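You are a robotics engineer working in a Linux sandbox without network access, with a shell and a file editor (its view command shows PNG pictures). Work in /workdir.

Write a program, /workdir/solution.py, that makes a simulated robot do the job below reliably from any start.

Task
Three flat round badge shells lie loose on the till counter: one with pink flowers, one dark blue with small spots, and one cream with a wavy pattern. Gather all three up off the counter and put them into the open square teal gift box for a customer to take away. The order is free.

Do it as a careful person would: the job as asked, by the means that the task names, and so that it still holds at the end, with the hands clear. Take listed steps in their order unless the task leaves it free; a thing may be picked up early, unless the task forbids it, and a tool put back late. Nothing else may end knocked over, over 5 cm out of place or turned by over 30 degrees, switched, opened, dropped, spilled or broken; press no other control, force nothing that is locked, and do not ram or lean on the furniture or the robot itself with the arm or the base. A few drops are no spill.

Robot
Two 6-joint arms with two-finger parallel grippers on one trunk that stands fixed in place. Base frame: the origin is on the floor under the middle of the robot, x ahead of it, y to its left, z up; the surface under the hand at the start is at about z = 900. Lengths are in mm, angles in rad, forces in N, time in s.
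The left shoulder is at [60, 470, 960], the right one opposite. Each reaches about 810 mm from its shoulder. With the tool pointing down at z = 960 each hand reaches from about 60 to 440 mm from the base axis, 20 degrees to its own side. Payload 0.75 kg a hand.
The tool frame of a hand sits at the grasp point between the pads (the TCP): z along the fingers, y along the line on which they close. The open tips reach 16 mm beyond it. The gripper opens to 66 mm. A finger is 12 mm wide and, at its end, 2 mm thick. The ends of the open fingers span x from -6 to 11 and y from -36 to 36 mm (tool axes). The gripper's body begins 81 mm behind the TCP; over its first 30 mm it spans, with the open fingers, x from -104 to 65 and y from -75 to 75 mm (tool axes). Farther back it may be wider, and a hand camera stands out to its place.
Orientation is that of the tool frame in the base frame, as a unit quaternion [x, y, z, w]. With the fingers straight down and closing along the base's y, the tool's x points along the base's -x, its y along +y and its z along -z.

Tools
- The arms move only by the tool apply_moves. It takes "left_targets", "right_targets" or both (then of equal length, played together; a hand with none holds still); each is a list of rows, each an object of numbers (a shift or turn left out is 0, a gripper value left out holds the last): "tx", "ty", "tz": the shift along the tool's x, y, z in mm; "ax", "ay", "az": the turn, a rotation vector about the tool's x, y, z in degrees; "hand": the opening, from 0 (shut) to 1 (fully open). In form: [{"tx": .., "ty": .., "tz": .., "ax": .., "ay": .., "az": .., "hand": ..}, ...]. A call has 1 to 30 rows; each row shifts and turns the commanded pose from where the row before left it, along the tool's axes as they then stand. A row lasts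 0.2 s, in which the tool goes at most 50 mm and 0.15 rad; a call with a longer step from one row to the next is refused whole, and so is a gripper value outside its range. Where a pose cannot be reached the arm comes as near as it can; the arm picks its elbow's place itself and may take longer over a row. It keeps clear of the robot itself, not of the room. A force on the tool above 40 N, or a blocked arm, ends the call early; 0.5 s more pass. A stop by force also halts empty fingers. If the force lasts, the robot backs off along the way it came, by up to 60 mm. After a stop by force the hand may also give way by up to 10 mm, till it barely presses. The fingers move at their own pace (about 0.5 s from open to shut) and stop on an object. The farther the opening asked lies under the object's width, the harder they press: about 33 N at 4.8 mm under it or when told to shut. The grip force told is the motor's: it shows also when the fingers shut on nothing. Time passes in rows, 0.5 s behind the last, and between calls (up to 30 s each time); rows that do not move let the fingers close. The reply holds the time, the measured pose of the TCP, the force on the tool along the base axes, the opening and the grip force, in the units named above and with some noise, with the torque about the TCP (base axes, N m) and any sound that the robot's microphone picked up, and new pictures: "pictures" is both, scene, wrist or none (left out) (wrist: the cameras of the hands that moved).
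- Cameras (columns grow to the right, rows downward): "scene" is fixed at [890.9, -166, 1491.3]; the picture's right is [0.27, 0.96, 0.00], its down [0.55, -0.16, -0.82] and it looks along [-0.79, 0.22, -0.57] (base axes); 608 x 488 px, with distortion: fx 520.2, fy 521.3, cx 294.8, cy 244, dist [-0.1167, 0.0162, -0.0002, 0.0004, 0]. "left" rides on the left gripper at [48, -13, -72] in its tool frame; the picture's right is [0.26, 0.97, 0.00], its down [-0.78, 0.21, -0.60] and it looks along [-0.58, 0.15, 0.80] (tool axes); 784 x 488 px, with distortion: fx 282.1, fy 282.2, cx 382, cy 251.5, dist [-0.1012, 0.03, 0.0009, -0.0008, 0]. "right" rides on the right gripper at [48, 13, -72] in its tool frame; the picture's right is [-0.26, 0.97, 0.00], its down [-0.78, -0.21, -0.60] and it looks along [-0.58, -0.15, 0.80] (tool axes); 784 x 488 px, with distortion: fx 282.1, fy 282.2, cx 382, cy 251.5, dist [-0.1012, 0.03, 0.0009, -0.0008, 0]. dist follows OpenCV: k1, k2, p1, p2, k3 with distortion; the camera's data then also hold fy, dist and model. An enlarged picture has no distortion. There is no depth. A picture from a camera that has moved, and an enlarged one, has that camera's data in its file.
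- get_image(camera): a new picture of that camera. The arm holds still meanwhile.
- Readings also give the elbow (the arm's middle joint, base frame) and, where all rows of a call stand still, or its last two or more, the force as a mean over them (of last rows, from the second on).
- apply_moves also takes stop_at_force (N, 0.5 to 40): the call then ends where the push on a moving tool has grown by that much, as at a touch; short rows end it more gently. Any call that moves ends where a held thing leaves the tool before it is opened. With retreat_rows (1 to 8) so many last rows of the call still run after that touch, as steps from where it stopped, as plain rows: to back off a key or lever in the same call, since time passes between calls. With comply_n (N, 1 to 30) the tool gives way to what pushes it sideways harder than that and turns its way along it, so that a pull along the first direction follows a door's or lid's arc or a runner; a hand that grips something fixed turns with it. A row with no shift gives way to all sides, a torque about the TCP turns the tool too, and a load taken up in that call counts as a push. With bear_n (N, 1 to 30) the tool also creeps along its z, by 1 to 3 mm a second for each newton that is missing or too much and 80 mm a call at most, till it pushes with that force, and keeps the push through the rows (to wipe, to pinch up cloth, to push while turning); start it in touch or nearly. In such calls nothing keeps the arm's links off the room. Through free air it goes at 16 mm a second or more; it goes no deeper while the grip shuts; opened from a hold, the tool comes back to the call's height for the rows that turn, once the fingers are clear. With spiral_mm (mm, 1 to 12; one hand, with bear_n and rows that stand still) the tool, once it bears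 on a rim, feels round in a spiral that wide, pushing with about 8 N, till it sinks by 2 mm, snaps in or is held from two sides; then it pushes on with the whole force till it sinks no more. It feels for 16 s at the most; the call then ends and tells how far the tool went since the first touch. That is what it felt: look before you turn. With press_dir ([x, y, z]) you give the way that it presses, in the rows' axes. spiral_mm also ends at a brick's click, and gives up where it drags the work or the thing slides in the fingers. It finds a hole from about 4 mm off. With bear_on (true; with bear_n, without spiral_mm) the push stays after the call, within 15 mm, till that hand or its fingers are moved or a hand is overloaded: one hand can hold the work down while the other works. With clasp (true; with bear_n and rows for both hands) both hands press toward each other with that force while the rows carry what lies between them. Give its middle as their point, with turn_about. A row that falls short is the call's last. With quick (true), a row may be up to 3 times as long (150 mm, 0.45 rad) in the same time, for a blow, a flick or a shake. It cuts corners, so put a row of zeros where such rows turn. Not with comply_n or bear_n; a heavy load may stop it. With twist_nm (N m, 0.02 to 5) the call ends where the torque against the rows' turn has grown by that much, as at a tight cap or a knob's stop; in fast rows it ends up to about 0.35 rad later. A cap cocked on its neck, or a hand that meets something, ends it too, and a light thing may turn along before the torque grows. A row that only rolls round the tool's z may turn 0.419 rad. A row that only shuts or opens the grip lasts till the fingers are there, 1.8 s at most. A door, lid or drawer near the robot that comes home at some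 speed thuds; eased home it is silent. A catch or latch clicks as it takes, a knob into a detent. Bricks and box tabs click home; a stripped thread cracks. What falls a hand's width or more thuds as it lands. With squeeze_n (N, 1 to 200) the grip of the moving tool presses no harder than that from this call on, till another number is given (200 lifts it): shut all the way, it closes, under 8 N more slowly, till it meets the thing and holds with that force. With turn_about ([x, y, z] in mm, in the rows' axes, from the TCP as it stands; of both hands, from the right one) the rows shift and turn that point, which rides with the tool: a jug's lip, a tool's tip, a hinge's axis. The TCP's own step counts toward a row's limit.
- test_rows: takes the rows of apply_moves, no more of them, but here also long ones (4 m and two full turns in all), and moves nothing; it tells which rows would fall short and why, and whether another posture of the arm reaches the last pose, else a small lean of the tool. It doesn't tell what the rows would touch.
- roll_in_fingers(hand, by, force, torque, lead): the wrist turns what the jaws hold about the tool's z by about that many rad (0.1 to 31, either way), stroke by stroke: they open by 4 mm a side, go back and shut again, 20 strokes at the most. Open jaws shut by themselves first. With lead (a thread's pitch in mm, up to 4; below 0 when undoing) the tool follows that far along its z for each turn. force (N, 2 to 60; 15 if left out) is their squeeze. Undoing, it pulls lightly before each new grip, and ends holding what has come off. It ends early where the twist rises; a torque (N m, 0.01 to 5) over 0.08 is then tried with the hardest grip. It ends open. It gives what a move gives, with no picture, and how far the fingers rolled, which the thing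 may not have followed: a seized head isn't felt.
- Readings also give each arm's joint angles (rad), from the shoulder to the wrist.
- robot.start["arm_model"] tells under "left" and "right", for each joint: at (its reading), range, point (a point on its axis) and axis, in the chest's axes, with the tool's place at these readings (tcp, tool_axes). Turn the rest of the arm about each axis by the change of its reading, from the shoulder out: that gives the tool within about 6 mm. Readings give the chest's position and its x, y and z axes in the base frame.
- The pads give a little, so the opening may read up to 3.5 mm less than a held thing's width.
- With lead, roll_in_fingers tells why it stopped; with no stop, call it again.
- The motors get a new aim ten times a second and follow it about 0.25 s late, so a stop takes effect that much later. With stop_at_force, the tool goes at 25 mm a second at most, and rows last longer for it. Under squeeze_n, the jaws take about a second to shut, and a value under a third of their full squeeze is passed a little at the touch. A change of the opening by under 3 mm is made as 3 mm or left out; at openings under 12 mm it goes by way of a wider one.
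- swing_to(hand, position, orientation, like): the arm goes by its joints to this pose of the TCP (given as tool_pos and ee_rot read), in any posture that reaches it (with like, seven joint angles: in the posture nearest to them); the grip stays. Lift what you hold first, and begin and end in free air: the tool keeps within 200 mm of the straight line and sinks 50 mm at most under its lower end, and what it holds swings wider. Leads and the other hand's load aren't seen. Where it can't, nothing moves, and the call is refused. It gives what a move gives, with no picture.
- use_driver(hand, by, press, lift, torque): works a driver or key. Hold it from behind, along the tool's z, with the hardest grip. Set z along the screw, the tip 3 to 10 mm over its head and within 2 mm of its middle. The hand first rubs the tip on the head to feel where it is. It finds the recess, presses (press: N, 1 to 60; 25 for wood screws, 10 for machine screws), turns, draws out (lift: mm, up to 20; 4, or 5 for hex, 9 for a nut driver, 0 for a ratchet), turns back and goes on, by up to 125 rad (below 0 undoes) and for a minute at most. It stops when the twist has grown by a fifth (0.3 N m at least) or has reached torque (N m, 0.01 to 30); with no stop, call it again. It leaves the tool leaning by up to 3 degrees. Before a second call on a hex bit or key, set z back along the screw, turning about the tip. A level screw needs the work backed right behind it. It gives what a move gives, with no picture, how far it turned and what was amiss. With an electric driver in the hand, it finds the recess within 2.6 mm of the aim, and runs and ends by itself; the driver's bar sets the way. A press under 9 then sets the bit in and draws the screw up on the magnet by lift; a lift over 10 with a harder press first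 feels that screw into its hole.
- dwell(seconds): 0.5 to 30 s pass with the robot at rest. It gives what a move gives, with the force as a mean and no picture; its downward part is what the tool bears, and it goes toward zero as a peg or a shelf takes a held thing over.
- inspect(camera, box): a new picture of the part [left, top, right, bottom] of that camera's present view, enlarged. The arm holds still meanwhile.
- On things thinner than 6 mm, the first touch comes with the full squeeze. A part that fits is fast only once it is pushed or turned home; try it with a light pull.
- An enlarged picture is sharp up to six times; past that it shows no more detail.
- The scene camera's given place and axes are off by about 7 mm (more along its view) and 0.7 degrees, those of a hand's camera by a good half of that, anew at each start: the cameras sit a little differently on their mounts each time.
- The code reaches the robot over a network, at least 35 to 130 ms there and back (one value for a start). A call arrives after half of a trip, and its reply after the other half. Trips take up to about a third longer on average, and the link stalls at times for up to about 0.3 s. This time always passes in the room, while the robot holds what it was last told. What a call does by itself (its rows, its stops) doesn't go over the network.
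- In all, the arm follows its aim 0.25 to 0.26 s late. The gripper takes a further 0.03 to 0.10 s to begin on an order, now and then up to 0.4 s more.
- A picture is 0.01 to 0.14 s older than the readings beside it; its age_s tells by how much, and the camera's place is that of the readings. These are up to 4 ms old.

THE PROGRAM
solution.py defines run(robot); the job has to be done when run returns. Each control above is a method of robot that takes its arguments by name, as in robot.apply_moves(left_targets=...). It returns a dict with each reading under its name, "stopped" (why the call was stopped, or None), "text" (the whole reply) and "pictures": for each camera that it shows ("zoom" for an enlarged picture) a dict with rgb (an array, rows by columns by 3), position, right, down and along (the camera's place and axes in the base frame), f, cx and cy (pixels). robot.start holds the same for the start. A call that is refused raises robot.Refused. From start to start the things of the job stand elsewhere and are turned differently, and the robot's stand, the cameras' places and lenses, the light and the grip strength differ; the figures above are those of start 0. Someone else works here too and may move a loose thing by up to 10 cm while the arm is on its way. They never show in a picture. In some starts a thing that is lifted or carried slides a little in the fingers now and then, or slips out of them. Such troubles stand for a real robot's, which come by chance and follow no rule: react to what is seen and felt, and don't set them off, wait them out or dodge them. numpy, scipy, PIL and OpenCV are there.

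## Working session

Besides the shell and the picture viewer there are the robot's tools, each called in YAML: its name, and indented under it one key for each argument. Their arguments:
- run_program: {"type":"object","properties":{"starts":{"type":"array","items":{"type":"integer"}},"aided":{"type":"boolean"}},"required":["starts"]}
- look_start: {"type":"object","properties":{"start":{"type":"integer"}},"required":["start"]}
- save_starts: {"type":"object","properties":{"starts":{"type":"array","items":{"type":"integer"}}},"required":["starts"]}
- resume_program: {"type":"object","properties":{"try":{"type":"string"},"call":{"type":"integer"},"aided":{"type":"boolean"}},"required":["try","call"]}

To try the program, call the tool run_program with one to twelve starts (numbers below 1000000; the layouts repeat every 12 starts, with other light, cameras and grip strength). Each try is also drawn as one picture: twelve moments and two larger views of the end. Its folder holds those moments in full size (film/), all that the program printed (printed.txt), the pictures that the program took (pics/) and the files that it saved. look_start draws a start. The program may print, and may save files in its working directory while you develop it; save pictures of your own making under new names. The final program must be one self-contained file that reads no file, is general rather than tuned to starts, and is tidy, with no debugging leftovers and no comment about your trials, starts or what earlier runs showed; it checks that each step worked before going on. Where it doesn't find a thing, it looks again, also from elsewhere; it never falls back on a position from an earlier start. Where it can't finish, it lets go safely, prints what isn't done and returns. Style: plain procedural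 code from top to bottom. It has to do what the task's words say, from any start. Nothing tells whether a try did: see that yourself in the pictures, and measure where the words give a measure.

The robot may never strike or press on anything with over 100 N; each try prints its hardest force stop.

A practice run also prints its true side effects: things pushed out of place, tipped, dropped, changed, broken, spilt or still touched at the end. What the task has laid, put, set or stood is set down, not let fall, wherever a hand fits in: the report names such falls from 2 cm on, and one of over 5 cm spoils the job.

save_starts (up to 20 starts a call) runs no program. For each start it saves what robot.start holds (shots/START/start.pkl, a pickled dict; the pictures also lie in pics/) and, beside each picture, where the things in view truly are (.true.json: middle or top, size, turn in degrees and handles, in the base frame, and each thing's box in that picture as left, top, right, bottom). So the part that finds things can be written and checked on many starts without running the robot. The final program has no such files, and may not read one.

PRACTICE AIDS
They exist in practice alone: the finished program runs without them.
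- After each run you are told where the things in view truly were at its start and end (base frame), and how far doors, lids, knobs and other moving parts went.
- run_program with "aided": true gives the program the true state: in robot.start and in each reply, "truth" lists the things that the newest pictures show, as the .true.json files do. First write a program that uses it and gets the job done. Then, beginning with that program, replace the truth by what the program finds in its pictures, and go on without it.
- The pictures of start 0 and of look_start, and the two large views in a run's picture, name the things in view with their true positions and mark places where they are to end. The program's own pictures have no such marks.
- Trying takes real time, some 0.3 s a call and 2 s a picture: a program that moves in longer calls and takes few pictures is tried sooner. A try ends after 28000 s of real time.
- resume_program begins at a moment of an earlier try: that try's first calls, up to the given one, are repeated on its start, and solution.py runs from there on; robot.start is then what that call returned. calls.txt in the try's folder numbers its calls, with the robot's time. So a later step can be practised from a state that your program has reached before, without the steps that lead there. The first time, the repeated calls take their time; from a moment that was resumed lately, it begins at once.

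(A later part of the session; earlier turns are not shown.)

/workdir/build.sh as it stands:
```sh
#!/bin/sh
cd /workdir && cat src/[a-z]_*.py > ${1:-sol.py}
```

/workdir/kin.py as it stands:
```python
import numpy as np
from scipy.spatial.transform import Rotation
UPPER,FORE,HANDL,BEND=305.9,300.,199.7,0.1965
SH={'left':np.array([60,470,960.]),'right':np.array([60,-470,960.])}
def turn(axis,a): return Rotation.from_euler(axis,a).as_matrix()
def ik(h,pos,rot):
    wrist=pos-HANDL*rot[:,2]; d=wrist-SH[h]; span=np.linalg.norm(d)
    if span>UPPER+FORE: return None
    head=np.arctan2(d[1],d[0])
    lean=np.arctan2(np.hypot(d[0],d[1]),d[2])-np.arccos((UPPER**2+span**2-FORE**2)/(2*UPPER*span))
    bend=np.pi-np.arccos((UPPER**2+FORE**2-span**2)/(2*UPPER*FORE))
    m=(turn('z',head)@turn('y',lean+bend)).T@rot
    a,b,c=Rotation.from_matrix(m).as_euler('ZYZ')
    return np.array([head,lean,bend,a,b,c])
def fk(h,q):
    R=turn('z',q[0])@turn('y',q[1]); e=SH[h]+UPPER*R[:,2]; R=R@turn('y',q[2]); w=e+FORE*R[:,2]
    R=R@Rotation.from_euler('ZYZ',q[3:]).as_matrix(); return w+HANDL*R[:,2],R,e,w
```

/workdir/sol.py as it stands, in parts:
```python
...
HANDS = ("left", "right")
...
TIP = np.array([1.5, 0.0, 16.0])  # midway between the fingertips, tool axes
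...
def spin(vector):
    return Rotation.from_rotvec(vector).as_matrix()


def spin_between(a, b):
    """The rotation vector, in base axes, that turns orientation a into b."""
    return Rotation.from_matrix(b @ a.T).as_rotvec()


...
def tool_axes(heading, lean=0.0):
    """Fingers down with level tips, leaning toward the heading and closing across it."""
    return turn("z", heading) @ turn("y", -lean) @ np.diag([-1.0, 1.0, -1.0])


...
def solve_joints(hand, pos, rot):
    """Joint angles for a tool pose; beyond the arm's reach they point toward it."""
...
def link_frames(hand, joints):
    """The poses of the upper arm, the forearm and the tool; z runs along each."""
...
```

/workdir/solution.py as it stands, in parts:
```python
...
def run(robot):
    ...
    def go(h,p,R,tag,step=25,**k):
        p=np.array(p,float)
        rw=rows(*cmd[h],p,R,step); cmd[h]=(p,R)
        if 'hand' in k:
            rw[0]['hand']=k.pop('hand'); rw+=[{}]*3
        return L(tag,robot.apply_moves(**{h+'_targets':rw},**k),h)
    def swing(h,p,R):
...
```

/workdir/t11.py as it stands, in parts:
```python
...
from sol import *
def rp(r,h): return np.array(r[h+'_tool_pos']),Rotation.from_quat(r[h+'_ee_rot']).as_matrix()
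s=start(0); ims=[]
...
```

View /workdir/v/t.png

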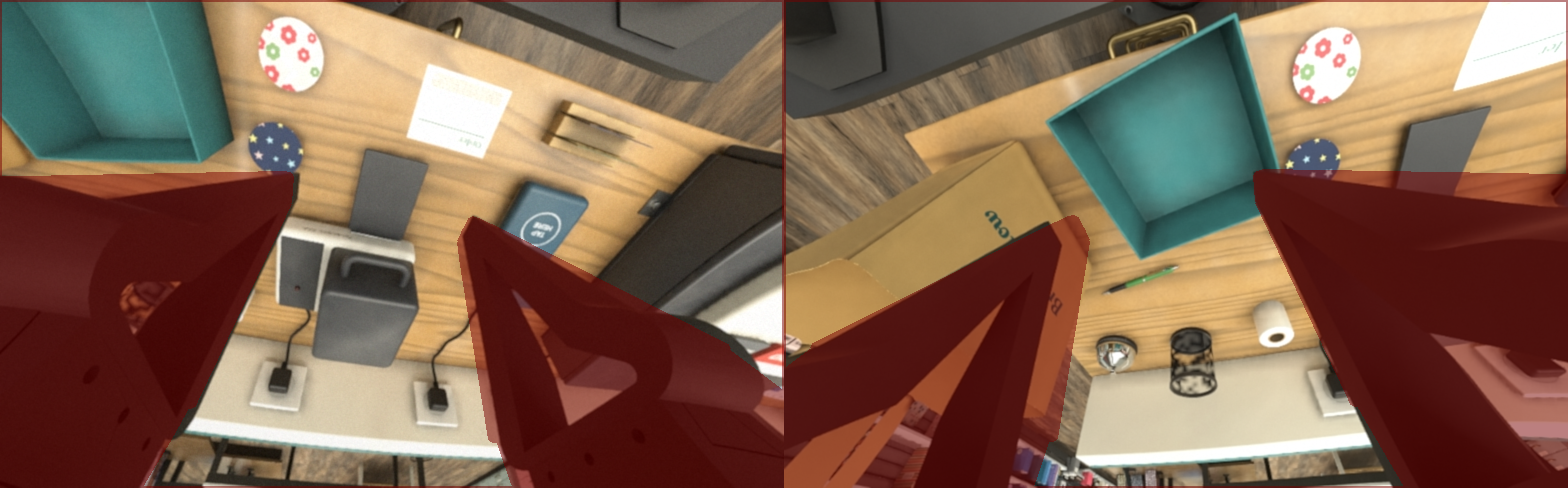

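```bash
cd /workdir
cat > exp006.py <<'EOF'
import sys,pickle; sys.path.insert(0,'/workdir')
from sol import *
LAG=np.array([[-0.004,0.003,-0.008,-0.006,-0.008,-0.006],[0.006,0.040,0.025,0.006,0.012,0.008]])
def read_pose(cell,hand):
    r=cell['reply']; return np.array(r[hand+'_tool_pos'],float),Rotation.from_quat(r[hand+'_ee_rot']).as_matrix()
def tcp_pose(aim):
    rot=tool_axes(aim[3],aim[4]); return aim[:3]-rot@TIP,rot
def steps(a,b,size=22):
    n=int(max(np.linalg.norm(b[:3]-a[:3])/size,np.linalg.norm(b[3:]-a[3:])/0.11))+1
    return list(np.linspace(a,b,n+1)[1:])
def rows_between(a,b):
    shift,vec=b[0]-a[0],a[1].T@spin_between(a[1],b[1])
    n=int(max(np.linalg.norm(shift)/40,np.linalg.norm(vec)/0.14))+1
    return [dict(zip(('tx','ty','tz','ax','ay','az'),np.r_[shift@a[1]@spin(vec*k/n)/n,np.degrees(vec)/n].tolist())) for k in range(n)]
def follow(cell,hand,aims,still=1):
    arm=cell[hand]; joints=solve_joints(hand,*read_pose(cell,hand)); rows=[]
    for aim in aims:
        goal=solve_joints(hand,*tcp_pose(aim)); change=goal-joints
        back=change<0; go=(back==arm['back'])|(abs(change)>0.002)
        arm['back']=np.where(go,back,arm['back']); joints=np.where(go,goal,joints)
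        sent=joints-np.where(arm['back'],arm['lag'][1],arm['lag'][0])
        pose=link_frames(hand,sent)[2]; rows+=rows_between(arm['command'],pose); arm['command']=pose
    rows+=[{}]*still
    for k in range(0,len(rows),30): cell['reply']=cell['robot'].apply_moves(**{hand+'_targets':rows[k:k+30]})
    got=solve_joints(hand,*read_pose(cell,hand)); arm['lag'][arm['back']*1,range(6)]=got-sent; arm['aim']=aims[-1]
    p,R=read_pose(cell,hand); P,Q=tcp_pose(aims[-1])
    print(hand,np.round(aims[-1][:3]),'err',np.round(p-P,1),np.degrees(spin_between(Q,R)).round(1),'dq',np.round((got-goal)*1e3),'lag',np.round((got-sent)*1e3),arm['back']*1,cell['reply']['stopped'])
def go(cell,hand,aim,**k): follow(cell,hand,steps(cell[hand]['aim'],np.array(aim,float)),**k)
def run(robot):
    cell=dict(robot=robot,reply=robot.start); log=[]; r=np.radians
    for hand,s in zip(HANDS,(1,-1)):
        aim=np.array([150,s*320,1190,-s*r(50),0]); pose=tcp_pose(aim); now=read_pose(cell,hand)
        mid=(np.array([150,now[0][1],1206.]),now[1]) if abs(now[0][1])<0 else now
        rows=[]; prev=now
        for k in range(1,13):
            nxt=(now[0]+(pose[0]-now[0])*k/12,spin(spin_between(now[1],pose[1])*k/12)@now[1]); rows+=rows_between(prev,nxt); prev=nxt
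        robot.apply_moves(**{hand+'_targets':rows})
        cell['reply']=robot.swing_to(hand=hand,position=pose[0].tolist(),orientation=Rotation.from_matrix(pose[1]).as_quat().tolist())
        cell[hand]=dict(aim=aim,command=pose,lag=LAG.copy(),back=np.zeros(6,bool))
    for L,R in(([270,140,1185,r(-15),r(16)],[250,-110,1185,r(15),r(16)]),):
        go(cell,'left',L); go(cell,'right',R)
        a=cell['reply']
        cell['reply']=robot.apply_moves(left_targets=[{}],right_targets=[{}],pictures='both'); log.append(cell['reply'])
        print('creep',[np.round(np.subtract(a[h+'_tool_pos'],cell['reply'][h+'_tool_pos']),1) for h in HANDS])
    pickle.dump(log,open('log.pkl','wb'))
    go(cell,'left',[150,320,1190,r(-50),0])
    for z in(1100,1040,1025,1015): go(cell,'right',[380,50,z,r(55),r(22)])
    for d in([2,0,0],[0,2,0],[0,0,2],[0,0,0],[-3,-3,-3]): go(cell,'right',[380+d[0],50+d[1],1015+d[2],r(55),r(22)])
    go(cell,'right',[330,-130,1050,r(30),r(5)]); go(cell,'right',[330,-130,1010,r(30),r(5)]); go(cell,'right',[330,-130,1010,r(30),r(5)])
EOF
cp exp006.py solution.py
```

```text
(no output)
```

run_program:
  starts: [14,18]

```text
start 14: the program ran to its end; ended at 34 s after 20 calls; force stops 0; side effects: none; picture: runs/006_start14/film.png
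truly, at the start (base frame, mm): badge blank middle [302.0, 124.0, 903.0], turned 176.0 degrees; open gift box middle [353.0, -146.0, 940.0], turned -171.0 degrees; badge blank middle [390.0, 60.0, 903.0], turned -90.0 degrees; badge blank middle [472.0, -1.0, 903.0], turned 168.0 degrees; paper carrier bag middle [380.0, -320.0, 1016.0]; order card middle [300.0, 260.0, 900.0], turned -90.0 degrees; receipt printer lid middle [545.0, 205.0, 1004.0], turned to -0.0 degrees (shut 0.0, open 95.0); receipt printer middle [493.0, 170.0, 939.0], turned -90.0 degrees; gift card middle [286.0, 420.0, 930.0], turned -90.0 degrees; gift card middle [264.0, 420.0, 930.0], turned -90.0 degrees; gift card holder middle [275.0, 420.0, 911.0], turned -90.0 degrees; card terminal middle [430.0, 420.0, 935.0], turned -90.0 degrees; pen middle [520.0, -200.0, 905.0], turned -78.0 degrees
truly, at the end (base frame, mm): badge blank middle [302.0, 124.0, 903.0], turned 176.0 degrees; open gift box middle [353.0, -146.0, 940.0], turned -171.0 degrees; badge blank middle [390.0, 60.0, 903.0], turned -90.0 degrees; badge blank middle [472.0, -1.0, 903.0], turned 168.0 degrees; paper carrier bag middle [380.0, -320.0, 1016.0]; pen middle [520.0, -200.0, 905.0], turned -78.0 degrees; till rolls drawer middle [420.0, -100.0, 735.0], slid to 0.0 (shut 0.0, open 390.0); gift card middle [264.0, 420.0, 930.0], turned -90.0 degrees; gift card middle [286.0, 420.0, 930.0], turned -90.0 degrees; gift card holder middle [275.0, 420.0, 911.0], turned -90.0 degrees; order card middle [300.0, 260.0, 900.0], turned -90.0 degrees; till roll middle [650.0, 0.0, 928.0], turned -90.0 degrees; till pen pot middle [700.0, -150.0, 949.0], turned -90.0 degrees; receipt printer middle [493.0, 170.0, 939.0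], turned -90.0 degrees; receipt printer lid middle [545.0, 205.0, 1004.0], turned to -0.0 degrees (shut 0.0, open 95.0); counter bell middle [690.0, -300.0, 931.0], turned -90.0 degrees
truly, parts that move: receipt printer lid turns from 0 (shut) to 95 (open) degrees: -0 at the start, -0 to -0 on the way, -0 at the end; till rolls drawer slides from 0 (shut) to 390 (open) mm: 0 at the start, 0 to 0 on the way, 0 at the end
left [ 270.  140. 1185.] err [-0.7  1.6  3.5] [-0.5 -0.4  0.2] dq [-1. -9.  1.  3. -2. -4.] lag [  5.  -6.  26.  -3. -10.   4.] [1 0 1 0 0 1] None
right [ 250. -110. 1185.] err [-1.4 -0.9  3.5] [ 0.5 -0.  -0.3] dq [ 2. -4. -7.  1.  4.  7.] lag [-2. -1. 18.  7. -4.  1.] [0 0 1 1 0 0] None
creep [array([ 0. ,  0. , -0.1]), array([-0.1, -0.1, -0.1])]
left [ 150.  320. 1190.] err [-5.4  6.6  2.8] [-0.7 -0.2  0.1] dq [ -2. -27.   7.  -4.   8.  -6.] lag [ -6.  13.  -1.   2.  -3. -12.] [0 1 0 1 0 0] None
right [ 380.   50. 1100.] err [ -8.9 -17.5 -12.2] [ 0.7 -0.4  0.2] dq [ -3.  -1.   0.   3. -13.  -5.] lag [ 3. -2. 18. -3. -1.  3.] [1 0 1 0 1 1] None
right [ 380.   50. 1040.] err [ 1.  -2.  -4.7] [-1.2  0.   0.1] dq [ -0.  12. -11.  -9.  18.  -7.] lag [ -2.  52. -19.  -2.  17.  -6.] [0 1 0 1 1 0] None
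right [ 380.   50. 1025.] err [ 0.1 -0.1 -5.4] [-0.4  0.3 -0.4] dq [ 0.  2. 14. -1. -7.  7.] lag [-2. 54. -6. -5. 10.  1.] [0 1 0 0 1 0] None
right [ 380.   50. 1015.] err [-1.4  0.6 -0.1] [ 0.2  0.3 -0.1] dq [ 1. -3.  6.  5. -4.  3.] lag [-2. 51.  0.  1.  6.  6.] [0 1 0 0 1 1] None
right [ 382.   50. 1015.] err [-0.3  1.  -3.5] [-0.4  0.4  0.2] dq [  0.  12. -13.   3.   9.  -3.] lag [ 3. 10.  5.  1.  6.  3.] [1 0 1 1 0 1] None
right [ 380.   52. 1015.] err [ 0.   0.2 -2.4] [-0.3  0.1  0. ] dq [ 0.  6. -5. -1.  5. -1.] lag [-1. 57. -5. -0. 11.  0.] [0 1 0 1 1 0] None
right [ 380.   50. 1017.] err [0.4 0.3 2.9] [ 0.2 -0.4 -0.2] dq [ 1. -1. -6. -5.  1.  3.] lag [  4.  56. -11.  -3.  12.   3.] [1 1 0 1 1 0] None
right [ 380.   50. 1015.] err [ 0.9 -1.4  0.6] [ 0.2  0.  -0.1] dq [-4. -9. 15.  3. -9. -1.] lag [ 0. 48.  3.  4.  2.  3.] [1 1 0 0 1 1] None
right [ 377.   47. 1012.] err [ 1.4 -0.1 -0.9] [-0.1  0.2 -0. ] dq [ -3.   8. -12.   3.   8.  -3.] lag [-4. 56. -9. -0. 11.  0.] [0 1 0 1 1 0] None
right [ 330. -130. 1050.] err [-1.3 -0.2  4.9] [ 0.3 -1.   0.4] dq [  7. -13.   3. -10.  -5.  -1.] lag [ 7. 42. -6. -6.  1. -1.] [1 1 0 0 0 0] None
right [ 330. -130. 1010.] err [ 1.2 -0.6  2.2] [ 0.6 -0.3 -0. ] dq [-5. -8.  4.  3. -8. -4.] lag [ 2.  2. -2. -3.  2. -5.] [1 0 0 0 1 0] None
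right [ 330. -130. 1010.] err [-0.3  0.8 -0.7] [ 0.3  0.1 -0. ] dq [-0. -1.  3.  4. -6.  0.] lag [-5.  2.  8.  4. -5. -4.] [0 0 1 1 0 0] None

start 18: the program ran to its end; ended at 34 s after 20 calls; force stops 0; side effects: none; picture: runs/006_start18/film.png
truly, at the start (base frame, mm): badge blank middle [352.0, -15.0, 903.0], turned 8.0 degrees; open gift box middle [299.0, -154.0, 940.0], turned -94.0 degrees; badge blank middle [390.0, 60.0, 903.0], turned -90.0 degrees; badge blank middle [473.0, -52.0, 903.0], turned 110.0 degrees; paper carrier bag middle [380.0, -320.0, 1016.0]; gift card middle [287.0, 420.0, 930.0], turned -90.0 degrees; gift card middle [264.0, 420.0, 930.0], turned -90.0 degrees; gift card holder middle [275.0, 420.0, 911.0], turned -90.0 degrees; till cash key middle [350.0, 700.0, 1046.0], slid to -0.0 (shut 0.0, open 5.0); card terminal middle [430.0, 420.0, 935.0], turned -90.0 degrees; till no sale key middle [445.0, 700.0, 1046.0], slid to -0.0 (shut 0.0, open 5.0); till card key middle [350.0, 770.0, 1046.0], slid to -0.0 (shut 0.0, open 5.0); order card middle [300.0, 260.0, 900.0], turned -90.0 degrees; pen middle [520.0, -200.0, 905.0], turned -78.0 degrees; till void key middle [445.0, 770.0, 1046.0], slid to -0.0 (shut 0.0, open 5.0); receipt printer lid middle [545.0, 205.0, 1004.0], turned to -0.0 degrees (shut 0.0, open 95.0)
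truly, at the end (base frame, mm): badge blank middle [352.0, -15.0, 903.0], turned 8.0 degrees; open gift box middle [329.0, -152.0, 940.0], turned -94.0 degrees; badge blank middle [390.0, 60.0, 903.0], turned -90.0 degrees; badge blank middle [473.0, -52.0, 903.0], turned 110.0 degrees; paper carrier bag middle [380.0, -320.0, 1016.0]; pen middle [520.0, -200.0, 905.0], turned -78.0 degrees; till rolls drawer middle [420.0, -100.0, 735.0], slid to 0.0 (shut 0.0, open 390.0); gift card middle [264.0, 420.0, 930.0], turned -90.0 degrees; gift card middle [287.0, 420.0, 930.0], turned -90.0 degrees; gift card holder middle [275.0, 420.0, 911.0], turned -90.0 degrees; order card middle [300.0, 260.0, 900.0], turned -90.0 degrees; till roll middle [650.0, 0.0, 928.0], turned -90.0 degrees; receipt printer middle [493.0, 170.0, 939.0], turned -90.0 degrees; till pen pot middle [700.0, -150.0, 949.0], turned -90.0 degrees; receipt printer lid middle [545.0, 205.0, 1004.0], turned to -0.0 degrees (shut 0.0, open 95.0); counter bell middle [690.0, -300.0, 931.0], turned -90.0 degrees
truly, parts that move: till cash key slides from 0 (shut) to 5 (open) mm: -0 at the start, -0 to -0 on the way, -0 at the end; till no sale key slides from 0 (shut) to 5 (open) mm: -0 at the start, -0 to -0 on the way, -0 at the end; till card key slides from 0 (shut) to 5 (open) mm: -0 at the start, -0 to -0 on the way, -0 at the end; till void key slides from 0 (shut) to 5 (open) mm: -0 at the start, -0 to -0 on the way, -0 at the end; receipt printer lid turns from 0 (shut) to 95 (open) degrees: -0 at the start, -0 to -0 on the way, -0 at the end; till rolls drawer slides from 0 (shut) to 390 (open) mm: 0 at the start, 0 to 0 on the way, 0 at the end
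left [ 270.  140. 1185.] err [-0.8  0.8  3.7] [-0.5 -0.2  0.2] dq [-1. -4. -8. -0.  4. -4.] lag [ 5. -1. 17. -6. -4.  4.] [1 0 1 0 0 1] None
right [ 250. -110. 1185.] err [-0.4 -0.4  3.1] [ 0.6 -0.3 -0.3] dq [ 1. -5. -3. -1. -2.  7.] lag [ -3.  -2.  22.   5. -10.   1.] [0 0 1 1 0 0] None
creep [array([0. , 0.1, 0. ]), array([ 0. , -0.1, -0.2])]
left [ 150.  320. 1190.] err [-4.9  5.2  1.5] [-0.9 -0.5 -0.2] dq [ -8. -28.  13.  -0.  -2.  -6.] lag [-12.  12.   5.   6.  -7. -12.] [0 1 0 1 0 0] None
right [ 380.   50. 1100.] err [ -9.1 -15.8  -8.6] [ 1.4 -0.8  0.1] dq [ -1.  -6.   0.   2. -23.  -3.] lag [  5.  -8.  22.  -4. -11.   5.] [1 0 1 0 1 1] None
right [ 380.   50. 1040.] err [ 0.2 -7.2 -2.3] [-1.5  0.6 -0.1] dq [ -6. -12.  25.  -3.  15.  -5.] lag [ 0. 28. 17.  2.  4. -5.] [1 1 0 1 1 0] None
right [ 380.   50. 1025.] err [ 0.6  0.8 -4.9] [-0.3  0.3 -0.2] dq [-1.  9. -1.  1. -1.  3.] lag [-3. 37. 15. -3.  3. -2.] [0 1 0 0 1 0] None
right [ 380.   50. 1015.] err [ 0.1  1.6 -3.5] [-0.1  0.2 -0.2] dq [ 1.  8. -4.  0. -2.  5.] lag [-2. 45. 11. -4.  1.  1.] [0 1 0 0 1 0] None
right [ 382.   50. 1015.] err [-1.7  0.2  0.1] [-0.3  0.1  0.3] dq [ 2.  2. -6.  1.  9. -3.] lag [ 3. 47. 15. -3. -2.  2.] [1 1 1 0 0 1] None
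right [ 380.   52. 1015.] err [ 0.3  1.3 -1.5] [ 0.  -0.2  0.3] dq [ 1.  2.  2. -1. -7. -5.] lag [-1. -5. 17.  1. -6. -4.] [0 0 1 1 1 0] None
right [ 380.   50. 1017.] err [ 2.4 -1.2  1.6] [ 0.1 -0.2 -0.2] dq [-4. -0. -5. -1.  2. -2.] lag [-1. 47.  7.  2.  0. -6.] [1 1 0 1 0 0] None
right [ 380.   50. 1015.] err [ 1.5 -2.8  0.3] [-0.2 -0.1 -0.1] dq [-4. -7. 11. -2. -2. -3.] lag [-5. 40. 18.  1. -7. -9.] [0 1 0 1 1 0] None
right [ 377.   47. 1012.] err [-0.3  0.8 -0.4] [-0.2  0.1 -0.1] dq [  1.   7. -12.  -1.   8.   2.] lag [-4. 47.  6.  0.  1. -7.] [0 1 0 1 1 0] None
right [ 330. -130. 1050.] err [0.3 2.4 5.6] [ 1.1 -0.5 -0. ] dq [  1.  -6. -10.   4.  -5.   2.] lag [-0. 42. -4.  1. -5. -5.] [1 1 0 0 0 0] None
right [ 330. -130. 1010.] err [-0.4  0.1 -4.8] [-0.5  0.4  0. ] dq [ 1.  8.  5. -0. -2.  0.] lag [ 0.  2.  1.  0. -1. -5.] [1 0 0 1 1 0] None
right [ 330. -130. 1010.] err [1.1 0.7 2. ] [ 0.2 -0.3 -0.3] dq [ 0.  0. -7. -3.  1.  6.] lag [ 0. 42. 10. -2.  2.  1.] [1 1 1 1 1 0] None
```

View /workdir/runs/006_start18/film.png

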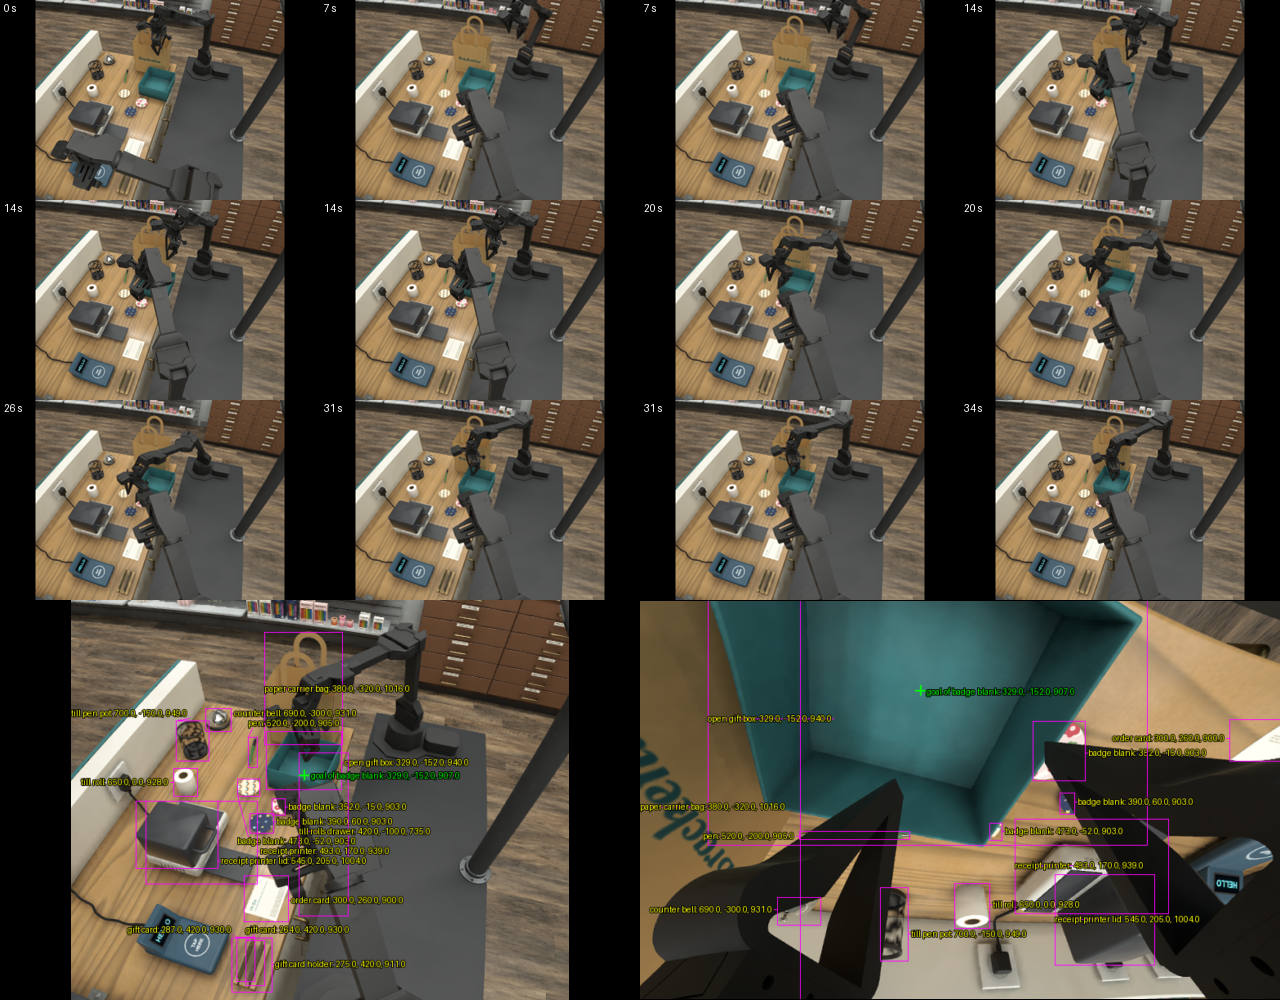

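```bash
cd /workdir && ls runs/006_start18 runs/006_start18/pics src && cat runs/006_start18/calls.txt | cut -c1-150 | head -30
```

```text
runs/006_start18:
calls.txt
film
film.png
log.pkl
pics
printed.txt
solution.py

runs/006_start18/pics:
000_left.json
000_left.png
000_right.json
000_right.png
000_scene.json
000_scene.png
009_left.json
009_left.png
009_right.json
009_right.png
009_scene.json
009_scene.png

src:
a_head.py
b_geom.py
c_pics.py
d_find.py
1 3.1 s apply_moves
2 4.0 s swing_to
3 7.0 s apply_moves
4 7.8 s swing_to
5 10.6 s apply_moves
6 13.6 s apply_moves
7 14.4 s apply_moves
8 17.3 s apply_moves
9 20.3 s apply_moves
10 21.7 s apply_moves
11 22.7 s apply_moves
12 23.7 s apply_moves
13 24.8 s apply_moves
14 25.8 s apply_moves
15 26.8 s apply_moves
16 27.8 s apply_moves
17 28.8 s apply_moves
18 31.4 s apply_moves
19 32.9 s apply_moves
20 34.0 s apply_moves
```

```bash
cd /workdir && python - <<'EOF'
s=open('exp006.py').read()
s=s[:s.index("    go(cell,'left',[150,320,1190")]
s='\n'.join(l for l in s.split('\n') if not l.strip().startswith('print('))
open('solution.py','w').write(s)
EOF
```

```text
(no output)
```

run_program:
  starts: [7,22,15,0,1,5,8,9,35,16]
  aided: true

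```text
start 7: the program ran to its end; ended at 14 s after 7 calls; force stops 0; side effects: none; picture: runs/007_start7/film.png
truly, at the start (base frame, mm): badge blank middle [265.0, 136.0, 903.0], turned 126.0 degrees; open gift box middle [343.0, -135.0, 940.0], turned 2.0 degrees; badge blank middle [393.0, 24.0, 903.0], turned -78.0 degrees; badge blank middle [470.0, 40.0, 903.0], turned -90.0 degrees; paper carrier bag middle [380.0, -320.0, 1016.0]; order card middle [300.0, 260.0, 900.0], turned -90.0 degrees; receipt printer lid middle [545.0, 205.0, 1004.0], turned to -0.0 degrees (shut 0.0, open 95.0); receipt printer middle [493.0, 170.0, 939.0], turned -90.0 degrees; gift card middle [264.0, 420.0, 930.0], turned -90.0 degrees; gift card middle [286.0, 420.0, 930.0], turned -90.0 degrees; gift card holder middle [275.0, 420.0, 911.0], turned -90.0 degrees; card terminal middle [430.0, 420.0, 935.0], turned -90.0 degrees
truly, at the end (base frame, mm): badge blank middle [265.0, 136.0, 903.0], turned 126.0 degrees; open gift box middle [343.0, -135.0, 940.0], turned 2.0 degrees; badge blank middle [393.0, 24.0, 903.0], turned -78.0 degrees; badge blank middle [470.0, 40.0, 903.0], turned -90.0 degrees; paper carrier bag middle [380.0, -320.0, 1016.0]; order card middle [300.0, 260.0, 900.0], turned -90.0 degrees; receipt printer lid middle [545.0, 205.0, 1004.0], turned to -0.0 degrees (shut 0.0, open 95.0); gift card middle [264.0, 420.0, 930.0], turned -90.0 degrees; gift card middle [286.0, 420.0, 930.0], turned -90.0 degrees; receipt printer middle [493.0, 170.0, 939.0], turned -90.0 degrees; gift card holder middle [275.0, 420.0, 911.0], turned -90.0 degrees; pen middle [520.0, -200.0, 905.0], turned -78.0 degrees; card terminal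 middle [430.0, 420.0, 935.0], turned -90.0 degrees
truly, parts that move: receipt printer lid turns from 0 (shut) to 95 (open) degrees: -0 at the start, -0 to -0 on the way, -0 at the end

start 22: the program ran to its end; ended at 14 s after 7 calls; force stops 0; side effects: none; picture: runs/007_start22/film.png
truly, at the start (base frame, mm): badge blank middle [355.0, 175.0, 903.0], turned 17.0 degrees; open gift box middle [358.0, -78.0, 940.0], turned 98.0 degrees; badge blank middle [440.0, 110.0, 903.0], turned -90.0 degrees; badge blank middle [520.0, 90.0, 903.0], turned -90.0 degrees; paper carrier bag middle [430.0, -270.0, 1016.0]; order card middle [350.0, 310.0, 900.0], turned -90.0 degrees; receipt printer lid middle [595.0, 255.0, 1004.0], turned to -0.0 degrees (shut 0.0, open 95.0); gift card middle [314.0, 470.0, 930.0], turned -90.0 degrees; gift card middle [336.0, 470.0, 930.0], turned -90.0 degrees; gift card holder middle [325.0, 470.0, 911.0], turned -90.0 degrees; receipt printer middle [543.0, 220.0, 939.0], turned -90.0 degrees; card terminal middle [480.0, 470.0, 935.0], turned -90.0 degrees
truly, at the end (base frame, mm): badge blank middle [355.0, 175.0, 903.0], turned 17.0 degrees; open gift box middle [358.0, -78.0, 940.0], turned 98.0 degrees; badge blank middle [440.0, 110.0, 903.0], turned -90.0 degrees; badge blank middle [520.0, 90.0, 903.0], turned -90.0 degrees; paper carrier bag middle [430.0, -270.0, 1016.0]; order card middle [350.0, 310.0, 900.0], turned -90.0 degrees; receipt printer lid middle [595.0, 255.0, 1004.0], turned to -0.0 degrees (shut 0.0, open 95.0); gift card middle [314.0, 470.0, 930.0], turned -90.0 degrees; gift card middle [336.0, 470.0, 930.0], turned -90.0 degrees; receipt printer middle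 [543.0, 220.0, 939.0], turned -90.0 degrees; gift card holder middle [325.0, 470.0, 911.0], turned -90.0 degrees; pen middle [570.0, -150.0, 905.0], turned -78.0 degrees
truly, parts that move: receipt printer lid turns from 0 (shut) to 95 (open) degrees: -0 at the start, -0 to -0 on the way, -0 at the end

start 15: the program ran to its end; ended at 14 s after 7 calls; force stops 0; side effects: none; picture: runs/007_start15/film.png
truly, at the start (base frame, mm): badge blank middle [327.0, 61.0, 903.0], turned -43.0 degrees; open gift box middle [395.0, -184.0, 940.0], turned -138.0 degrees; badge blank middle [440.0, 10.0, 903.0], turned -90.0 degrees; badge blank middle [520.0, -10.0, 903.0], turned -90.0 degrees; paper carrier bag middle [430.0, -370.0, 1016.0]; order card middle [350.0, 210.0, 900.0], turned -90.0 degrees; gift card middle [314.0, 370.0, 930.0], turned -90.0 degrees; gift card middle [336.0, 370.0, 930.0], turned -90.0 degrees; gift card holder middle [325.0, 370.0, 911.0], turned -90.0 degrees; receipt printer lid middle [595.0, 155.0, 1004.0], turned to -0.0 degrees (shut 0.0, open 95.0); pen middle [570.0, -250.0, 905.0], turned -78.0 degrees; receipt printer middle [543.0, 120.0, 939.0], turned -90.0 degrees; card terminal middle [480.0, 370.0, 935.0], turned -90.0 degrees
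truly, at the end (base frame, mm): badge blank middle [327.0, 61.0, 903.0], turned -43.0 degrees; open gift box middle [395.0, -184.0, 940.0], turned -138.0 degrees; badge blank middle [440.0, 10.0, 903.0], turned -90.0 degrees; badge blank middle [520.0, -10.0, 903.0], turned -90.0 degrees; order card middle [350.0, 210.0, 900.0], turned -90.0 degrees; gift card middle [314.0, 370.0, 930.0], turned -90.0 degrees; gift card middle [336.0, 370.0, 930.0], turned -90.0 degrees; paper carrier bag middle [430.0, -370.0, 1016.0]; gift card holder middle [325.0, 370.0, 911.0], turned -90.0 degrees; receipt printer lid middle [595.0, 155.0, 1004.0], turned to -0.0 degrees (shut 0.0, open 95.0); receipt printer middle [543.0, 120.0, 939.0], turned -90.0 degrees; card terminal middle [480.0, 370.0, 935.0], turned -90.0 degrees
truly, parts that move: receipt printer lid turns from 0 (shut) to 95 (open) degrees: -0 at the start, -0 to -0 on the way, -0 at the end

start 0: the program ran to its end; ended at 14 s after 7 calls; force stops 0; side effects: none; picture: runs/007_start0/film.png
truly, at the start (base frame, mm): badge blank middle [287.0, 71.0, 903.0], turned 157.0 degrees; open gift box middle [325.0, -92.0, 940.0], turned 11.0 degrees; badge blank middle [390.0, 60.0, 903.0], turned -90.0 degrees; badge blank middle [470.0, 40.0, 903.0], turned -90.0 degrees; order card middle [300.0, 260.0, 900.0], turned -90.0 degrees; receipt printer lid middle [545.0, 205.0, 1004.0], turned to -0.0 degrees (shut 0.0, open 95.0); paper carrier bag middle [381.0, -322.0, 1016.0]; receipt printer middle [493.0, 170.0, 939.0], turned -90.0 degrees; gift card middle [287.0, 420.0, 930.0], turned -90.0 degrees; gift card middle [264.0, 420.0, 930.0], turned -90.0 degrees; gift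 card holder middle [275.0, 420.0, 911.0], turned -90.0 degrees; pen middle [520.0, -200.0, 905.0], turned -78.0 degrees; card terminal middle [430.0, 420.0, 935.0], turned -90.0 degrees
truly, at the end (base frame, mm): badge blank middle [287.0, 71.0, 903.0], turned 157.0 degrees; open gift box middle [325.0, -92.0, 940.0], turned 11.0 degrees; badge blank middle [390.0, 60.0, 903.0], turned -90.0 degrees; badge blank middle [470.0, 40.0, 903.0], turned -90.0 degrees; paper carrier bag middle [381.0, -322.0, 1016.0]; order card middle [300.0, 260.0, 900.0], turned -90.0 degrees; receipt printer lid middle [545.0, 205.0, 1004.0], turned to -0.0 degrees (shut 0.0, open 95.0); gift card middle [264.0, 420.0, 930.0], turned -90.0 degrees; gift card middle [287.0, 420.0, 930.0], turned -90.0 degrees; receipt printer middle [493.0, 170.0, 939.0], turned -90.0 degrees; gift card holder middle [275.0, 420.0, 911.0], turned -90.0 degrees; pen middle [520.0, -200.0, 905.0], turned -78.0 degrees; card terminal middle [430.0, 420.0, 935.0], turned -90.0 degrees
truly, parts that move: receipt printer lid turns from 0 (shut) to 95 (open) degrees: -0 at the start, -0 to -0 on the way, -0 at the end

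start 1: the program ran to its end; ended at 14 s after 7 calls; force stops 0; side effects: none; picture: runs/007_start1/film.png
truly, at the start (base frame, mm): badge blank middle [315.0, 184.0, 904.0], turned 0.0 degrees; open gift box middle [348.0, -162.0, 940.0], turned 87.0 degrees; badge blank middle [390.0, 60.0, 903.0], turned -90.0 degrees; badge blank middle [470.0, 40.0, 903.0], turned -90.0 degrees; order card middle [300.0, 260.0, 900.0], turned -90.0 degrees; receipt printer lid middle [545.0, 205.0, 1004.0], turned to -0.0 degrees (shut 0.0, open 95.0); paper carrier bag middle [380.0, -321.0, 1016.0]; gift card middle [287.0, 420.0, 930.0], turned -90.0 degrees; gift card middle [264.0, 420.0, 930.0], turned -90.0 degrees; receipt printer middle [493.0, 170.0, 939.0], turned -90.0 degrees; gift card holder middle [275.0, 420.0, 911.0], turned -90.0 degrees; pen middle [520.0, -200.0, 905.0], turned -78.0 degrees; card terminal middle [430.0, 420.0, 935.0], turned -90.0 degrees; till roll middle [650.0, 0.0, 928.0], turned -90.0 degrees
truly, at the end (base frame, mm): badge blank middle [315.0, 184.0, 904.0], turned 0.0 degrees; open gift box middle [348.0, -162.0, 940.0], turned 87.0 degrees; badge blank middle [390.0, 60.0, 903.0], turned -90.0 degrees; badge blank middle [470.0, 40.0, 903.0], turned -90.0 degrees; paper carrier bag middle [380.0, -321.0, 1016.0]; order card middle [300.0, 260.0, 900.0], turned -90.0 degrees; receipt printer lid middle [545.0, 205.0, 1004.0], turned to -0.0 degrees (shut 0.0, open 95.0); gift card middle [264.0, 420.0, 930.0], turned -90.0 degrees; gift card middle [287.0, 420.0, 930.0], turned -90.0 degrees; receipt printer middle [493.0, 170.0, 939.0], turned -90.0 degrees; gift card holder middle [275.0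, 420.0, 911.0], turned -90.0 degrees; pen middle [520.0, -200.0, 905.0], turned -78.0 degrees; card terminal middle [430.0, 420.0, 935.0], turned -90.0 degrees
truly, parts that move: receipt printer lid turns from 0 (shut) to 95 (open) degrees: -0 at the start, -0 to -0 on the way, -0 at the end

start 5: the program ran to its end; ended at 15 s after 7 calls; force stops 0; side effects: none; picture: runs/007_start5/film.png
truly, at the start (base frame, mm): badge blank middle [336.0, -12.0, 903.0], turned -54.0 degrees; open gift box middle [368.0, -165.0, 940.0], turned 4.0 degrees; badge blank middle [302.0, 174.0, 903.0], turned -95.0 degrees; badge blank middle [477.0, 15.0, 903.0], turned -138.0 degrees; paper carrier bag middle [379.0, -320.0, 1016.0]; order card middle [300.0, 260.0, 900.0], turned -90.0 degrees; receipt printer lid middle [545.0, 205.0, 1004.0], turned to -0.0 degrees (shut 0.0, open 95.0); pen middle [520.0, -200.0, 905.0], turned -78.0 degrees; receipt printer middle [493.0, 170.0, 939.0], turned -90.0 degrees; gift card middle [264.0, 420.0, 930.0], turned -90.0 degrees; gift card middle [287.0, 420.0, 930.0], turned -90.0 degrees; gift card holder middle [275.0, 420.0, 911.0], turned -90.0 degrees; card terminal middle [430.0, 420.0, 935.0], turned -90.0 degrees
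truly, at the end (base frame, mm): badge blank middle [336.0, -12.0, 903.0], turned -54.0 degrees; open gift box middle [368.0, -165.0, 940.0], turned 4.0 degrees; badge blank middle [302.0, 174.0, 903.0], turned -95.0 degrees; badge blank middle [477.0, 15.0, 903.0], turned -138.0 degrees; paper carrier bag middle [379.0, -320.0, 1016.0]; order card middle [300.0, 260.0, 900.0], turned -90.0 degrees; receipt printer lid middle [545.0, 205.0, 1004.0], turned to -0.0 degrees (shut 0.0, open 95.0); gift card middle [264.0, 420.0, 930.0], turned -90.0 degrees; gift card middle [287.0, 420.0, 930.0], turned -90.0 degrees; receipt printer middle [493.0, 170.0, 939.0], turned -90.0 degrees; pen middle [520.0, -200.0, 905.0], turned -78.0 degrees; gift card holder middle [275.0, 420.0, 911.0], turned -90.0 degrees; card terminal middle [430.0, 420.0, 935.0], turned -90.0 degrees
truly, parts that move: receipt printer lid turns from 0 (shut) to 95 (open) degrees: -0 at the start, -0 to -0 on the way, -0 at the end

start 8: the program ran to its end; ended at 14 s after 7 calls; force stops 0; side effects: none; picture: runs/007_start8/film.png
truly, at the start (base frame, mm): badge blank middle [291.0, 23.0, 903.0], turned -7.0 degrees; open gift box middle [326.0, -140.0, 940.0], turned -154.0 degrees; badge blank middle [410.0, 27.0, 903.0], turned 179.0 degrees; badge blank middle [470.0, 40.0, 903.0], turned -90.0 degrees; paper carrier bag middle [380.0, -320.0, 1016.0]; order card middle [300.0, 260.0, 900.0], turned -90.0 degrees; receipt printer lid middle [545.0, 205.0, 1004.0], turned to -0.0 degrees (shut 0.0, open 95.0); receipt printer middle [493.0, 170.0, 939.0], turned -90.0 degrees; pen middle [520.0, -200.0, 905.0], turned -78.0 degrees; gift card middle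 [264.0, 420.0, 930.0], turned -90.0 degrees; gift card middle [287.0, 420.0, 930.0], turned -90.0 degrees; gift card holder middle [275.0, 420.0, 911.0], turned -90.0 degrees; card terminal middle [430.0, 420.0, 935.0], turned -90.0 degrees
truly, at the end (base frame, mm): badge blank middle [291.0, 23.0, 903.0], turned -7.0 degrees; open gift box middle [326.0, -140.0, 940.0], turned -154.0 degrees; badge blank middle [410.0, 27.0, 903.0], turned 179.0 degrees; badge blank middle [470.0, 40.0, 903.0], turned -90.0 degrees; paper carrier bag middle [380.0, -320.0, 1016.0]; order card middle [300.0, 260.0, 900.0], turned -90.0 degrees; receipt printer lid middle [545.0, 205.0, 1004.0], turned to -0.0 degrees (shut 0.0, open 95.0); gift card middle [264.0, 420.0, 930.0], turned -90.0 degrees; gift card middle [287.0, 420.0, 930.0], turned -90.0 degrees; receipt printer middle [493.0, 170.0, 939.0], turned -90.0 degrees; gift card holder middle [275.0, 420.0, 911.0], turned -90.0 degrees; pen middle [520.0, -200.0, 905.0], turned -78.0 degrees; card terminal middle [430.0, 420.0, 935.0], turned -90.0 degrees
truly, parts that move: receipt printer lid turns from 0 (shut) to 95 (open) degrees: -0 at the start, -0 to -0 on the way, -0 at the end

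start 9: the program ran to its end; ended at 14 s after 7 calls; force stops 0; side effects: none; picture: runs/007_start9/film.png
truly, at the start (base frame, mm): badge blank middle [262.0, 178.0, 903.0], turned -88.0 degrees; open gift box middle [339.0, -99.0, 940.0], turned 10.0 degrees; badge blank middle [390.0, 60.0, 903.0], turned -90.0 degrees; badge blank middle [470.0, 40.0, 903.0], turned -90.0 degrees; paper carrier bag middle [380.0, -320.0, 1016.0]; order card middle [300.0, 260.0, 900.0], turned -90.0 degrees; receipt printer lid middle [545.0, 205.0, 1004.0], turned to -0.0 degrees (shut 0.0, open 95.0); gift card middle [286.0, 420.0, 930.0], turned -90.0 degrees; gift card middle [264.0, 420.0, 930.0], turned -90.0 degrees; gift card holder middle [275.0, 420.0, 911.0], turned -90.0 degrees; receipt printer middle [493.0, 170.0, 939.0], turned -90.0 degrees; card terminal middle [430.0, 420.0, 935.0], turned -90.0 degrees; pen middle [520.0, -200.0, 905.0], turned -78.0 degrees
truly, at the end (base frame, mm): badge blank middle [262.0, 178.0, 903.0], turned -88.0 degrees; open gift box middle [339.0, -99.0, 940.0], turned 10.0 degrees; badge blank middle [390.0, 60.0, 903.0], turned -90.0 degrees; badge blank middle [470.0, 40.0, 903.0], turned -90.0 degrees; paper carrier bag middle [380.0, -320.0, 1016.0]; order card middle [300.0, 260.0, 900.0], turned -90.0 degrees; receipt printer lid middle [545.0, 205.0, 1004.0], turned to -0.0 degrees (shut 0.0, open 95.0); gift card middle [264.0, 420.0, 930.0], turned -90.0 degrees; gift card middle [286.0, 420.0, 930.0], turned -90.0 degrees; receipt printer middle [493.0, 170.0, 939.0], turned -90.0 degrees; gift card holder middle [275.0, 420.0, 911.0], turned -90.0 degrees; pen middle [520.0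, -200.0, 905.0], turned -78.0 degrees; card terminal middle [430.0, 420.0, 935.0], turned -90.0 degrees
truly, parts that move: receipt printer lid turns from 0 (shut) to 95 (open) degrees: -0 at the start, -0 to -0 on the way, -0 at the end

start 35: the program ran to its end; ended at 14 s after 7 calls; force stops 0; side effects: none; picture: runs/007_start35/film.png
truly, at the start (base frame, mm): badge blank middle [298.0, 49.0, 903.0], turned 115.0 degrees; open gift box middle [314.0, -200.0, 940.0], turned 179.0 degrees; badge blank middle [390.0, 10.0, 903.0], turned -90.0 degrees; badge blank middle [470.0, -10.0, 903.0], turned -90.0 degrees; paper carrier bag middle [393.0, -355.0, 1016.0]; order card middle [300.0, 210.0, 900.0], turned -90.0 degrees; receipt printer lid middle [545.0, 155.0, 1004.0], turned to -0.0 degrees (shut 0.0, open 95.0); pen middle [520.0, -250.0, 905.0], turned -78.0 degrees; gift card middle [264.0, 370.0, 930.0], turned -90.0 degrees; gift card middle [286.0, 370.0, 930.0], turned -90.0 degrees; receipt printer middle [493.0, 120.0, 939.0], turned -90.0 degrees; gift card holder middle [275.0, 370.0, 911.0], turned -90.0 degrees; card terminal middle [430.0, 370.0, 935.0], turned -90.0 degrees; till roll middle [650.0, -50.0, 928.0], turned -90.0 degrees; till rolls drawer middle [420.0, -150.0, 735.0], slid to 0.0 (shut 0.0, open 390.0)
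truly, at the end (base frame, mm): badge blank middle [298.0, 49.0, 903.0], turned 115.0 degrees; open gift box middle [314.0, -200.0, 940.0], turned 179.0 degrees; badge blank middle [390.0, 10.0, 903.0], turned -90.0 degrees; badge blank middle [470.0, -10.0, 903.0], turned -90.0 degrees; order card middle [300.0, 210.0, 900.0], turned -90.0 degrees; receipt printer lid middle [545.0, 155.0, 1004.0], turned to -0.0 degrees (shut 0.0, open 95.0); paper carrier bag middle [393.0, -355.0, 1016.0]; gift card middle [264.0, 370.0, 930.0], turned -90.0 degrees; gift card middle [286.0, 370.0, 930.0], turned -90.0 degrees; gift card holder middle [275.0, 370.0, 911.0], turned -90.0 degrees; receipt printer middle [493.0, 120.0, 939.0], turned -90.0 degrees; card terminal middle [430.0, 370.0, 935.0], turned -90.0 degrees; pen middle [520.0, -250.0, 905.0], turned -78.0 degrees
truly, parts that move: receipt printer lid turns from 0 (shut) to 95 (open) degrees: -0 at the start, -0 to -0 on the way, -0 at the end; till rolls drawer slides from 0 (shut) to 390 (open) mm: 0 at the start, 0 to 0 on the way, 0 at the end

start 16: the program ran to its end; ended at 14 s after 7 calls; force stops 0; side effects: none; picture: runs/007_start16/film.png
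truly, at the start (base frame, mm): badge blank middle [267.0, 74.0, 903.0], turned 164.0 degrees; open gift box middle [323.0, -131.0, 940.0], turned -24.0 degrees; badge blank middle [390.0, 60.0, 903.0], turned -90.0 degrees; badge blank middle [470.0, 40.0, 903.0], turned -90.0 degrees; paper carrier bag middle [380.0, -320.0, 1016.0]; order card middle [300.0, 260.0, 900.0], turned -90.0 degrees; receipt printer lid middle [545.0, 205.0, 1004.0], turned to -0.0 degrees (shut 0.0, open 95.0); receipt printer middle [493.0, 170.0, 939.0], turned -90.0 degrees; pen middle [520.0, -200.0, 905.0], turned -78.0 degrees; gift card middle [264.0, 420.0, 930.0], turned -90.0 degrees; gift card middle [287.0, 420.0, 930.0], turned -90.0 degrees; gift card holder middle [275.0, 420.0, 911.0], turned -90.0 degrees; card terminal middle [430.0, 420.0, 935.0], turned -90.0 degrees
truly, at the end (base frame, mm): badge blank middle [267.0, 74.0, 903.0], turned 164.0 degrees; open gift box middle [323.0, -131.0, 940.0], turned -24.0 degrees; badge blank middle [390.0, 60.0, 903.0], turned -90.0 degrees; badge blank middle [470.0, 40.0, 903.0], turned -90.0 degrees; paper carrier bag middle [380.0, -320.0, 1016.0]; order card middle [300.0, 260.0, 900.0], turned -90.0 degrees; receipt printer lid middle [545.0, 205.0, 1004.0], turned to -0.0 degrees (shut 0.0, open 95.0); gift card middle [264.0, 420.0, 930.0], turned -90.0 degrees; gift card middle [287.0, 420.0, 930.0], turned -90.0 degrees; receipt printer middle [493.0, 170.0, 939.0], turned -90.0 degrees; gift card holder middle [275.0, 420.0, 911.0], turned -90.0 degrees; pen middle [520.0, -200.0, 905.0], turned -78.0 degrees; card terminal middle [430.0, 420.0, 935.0], turned -90.0 degrees
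truly, parts that move: receipt printer lid turns from 0 (shut) to 95 (open) degrees: -0 at the start, -0 to -0 on the way, -0 at the end
```

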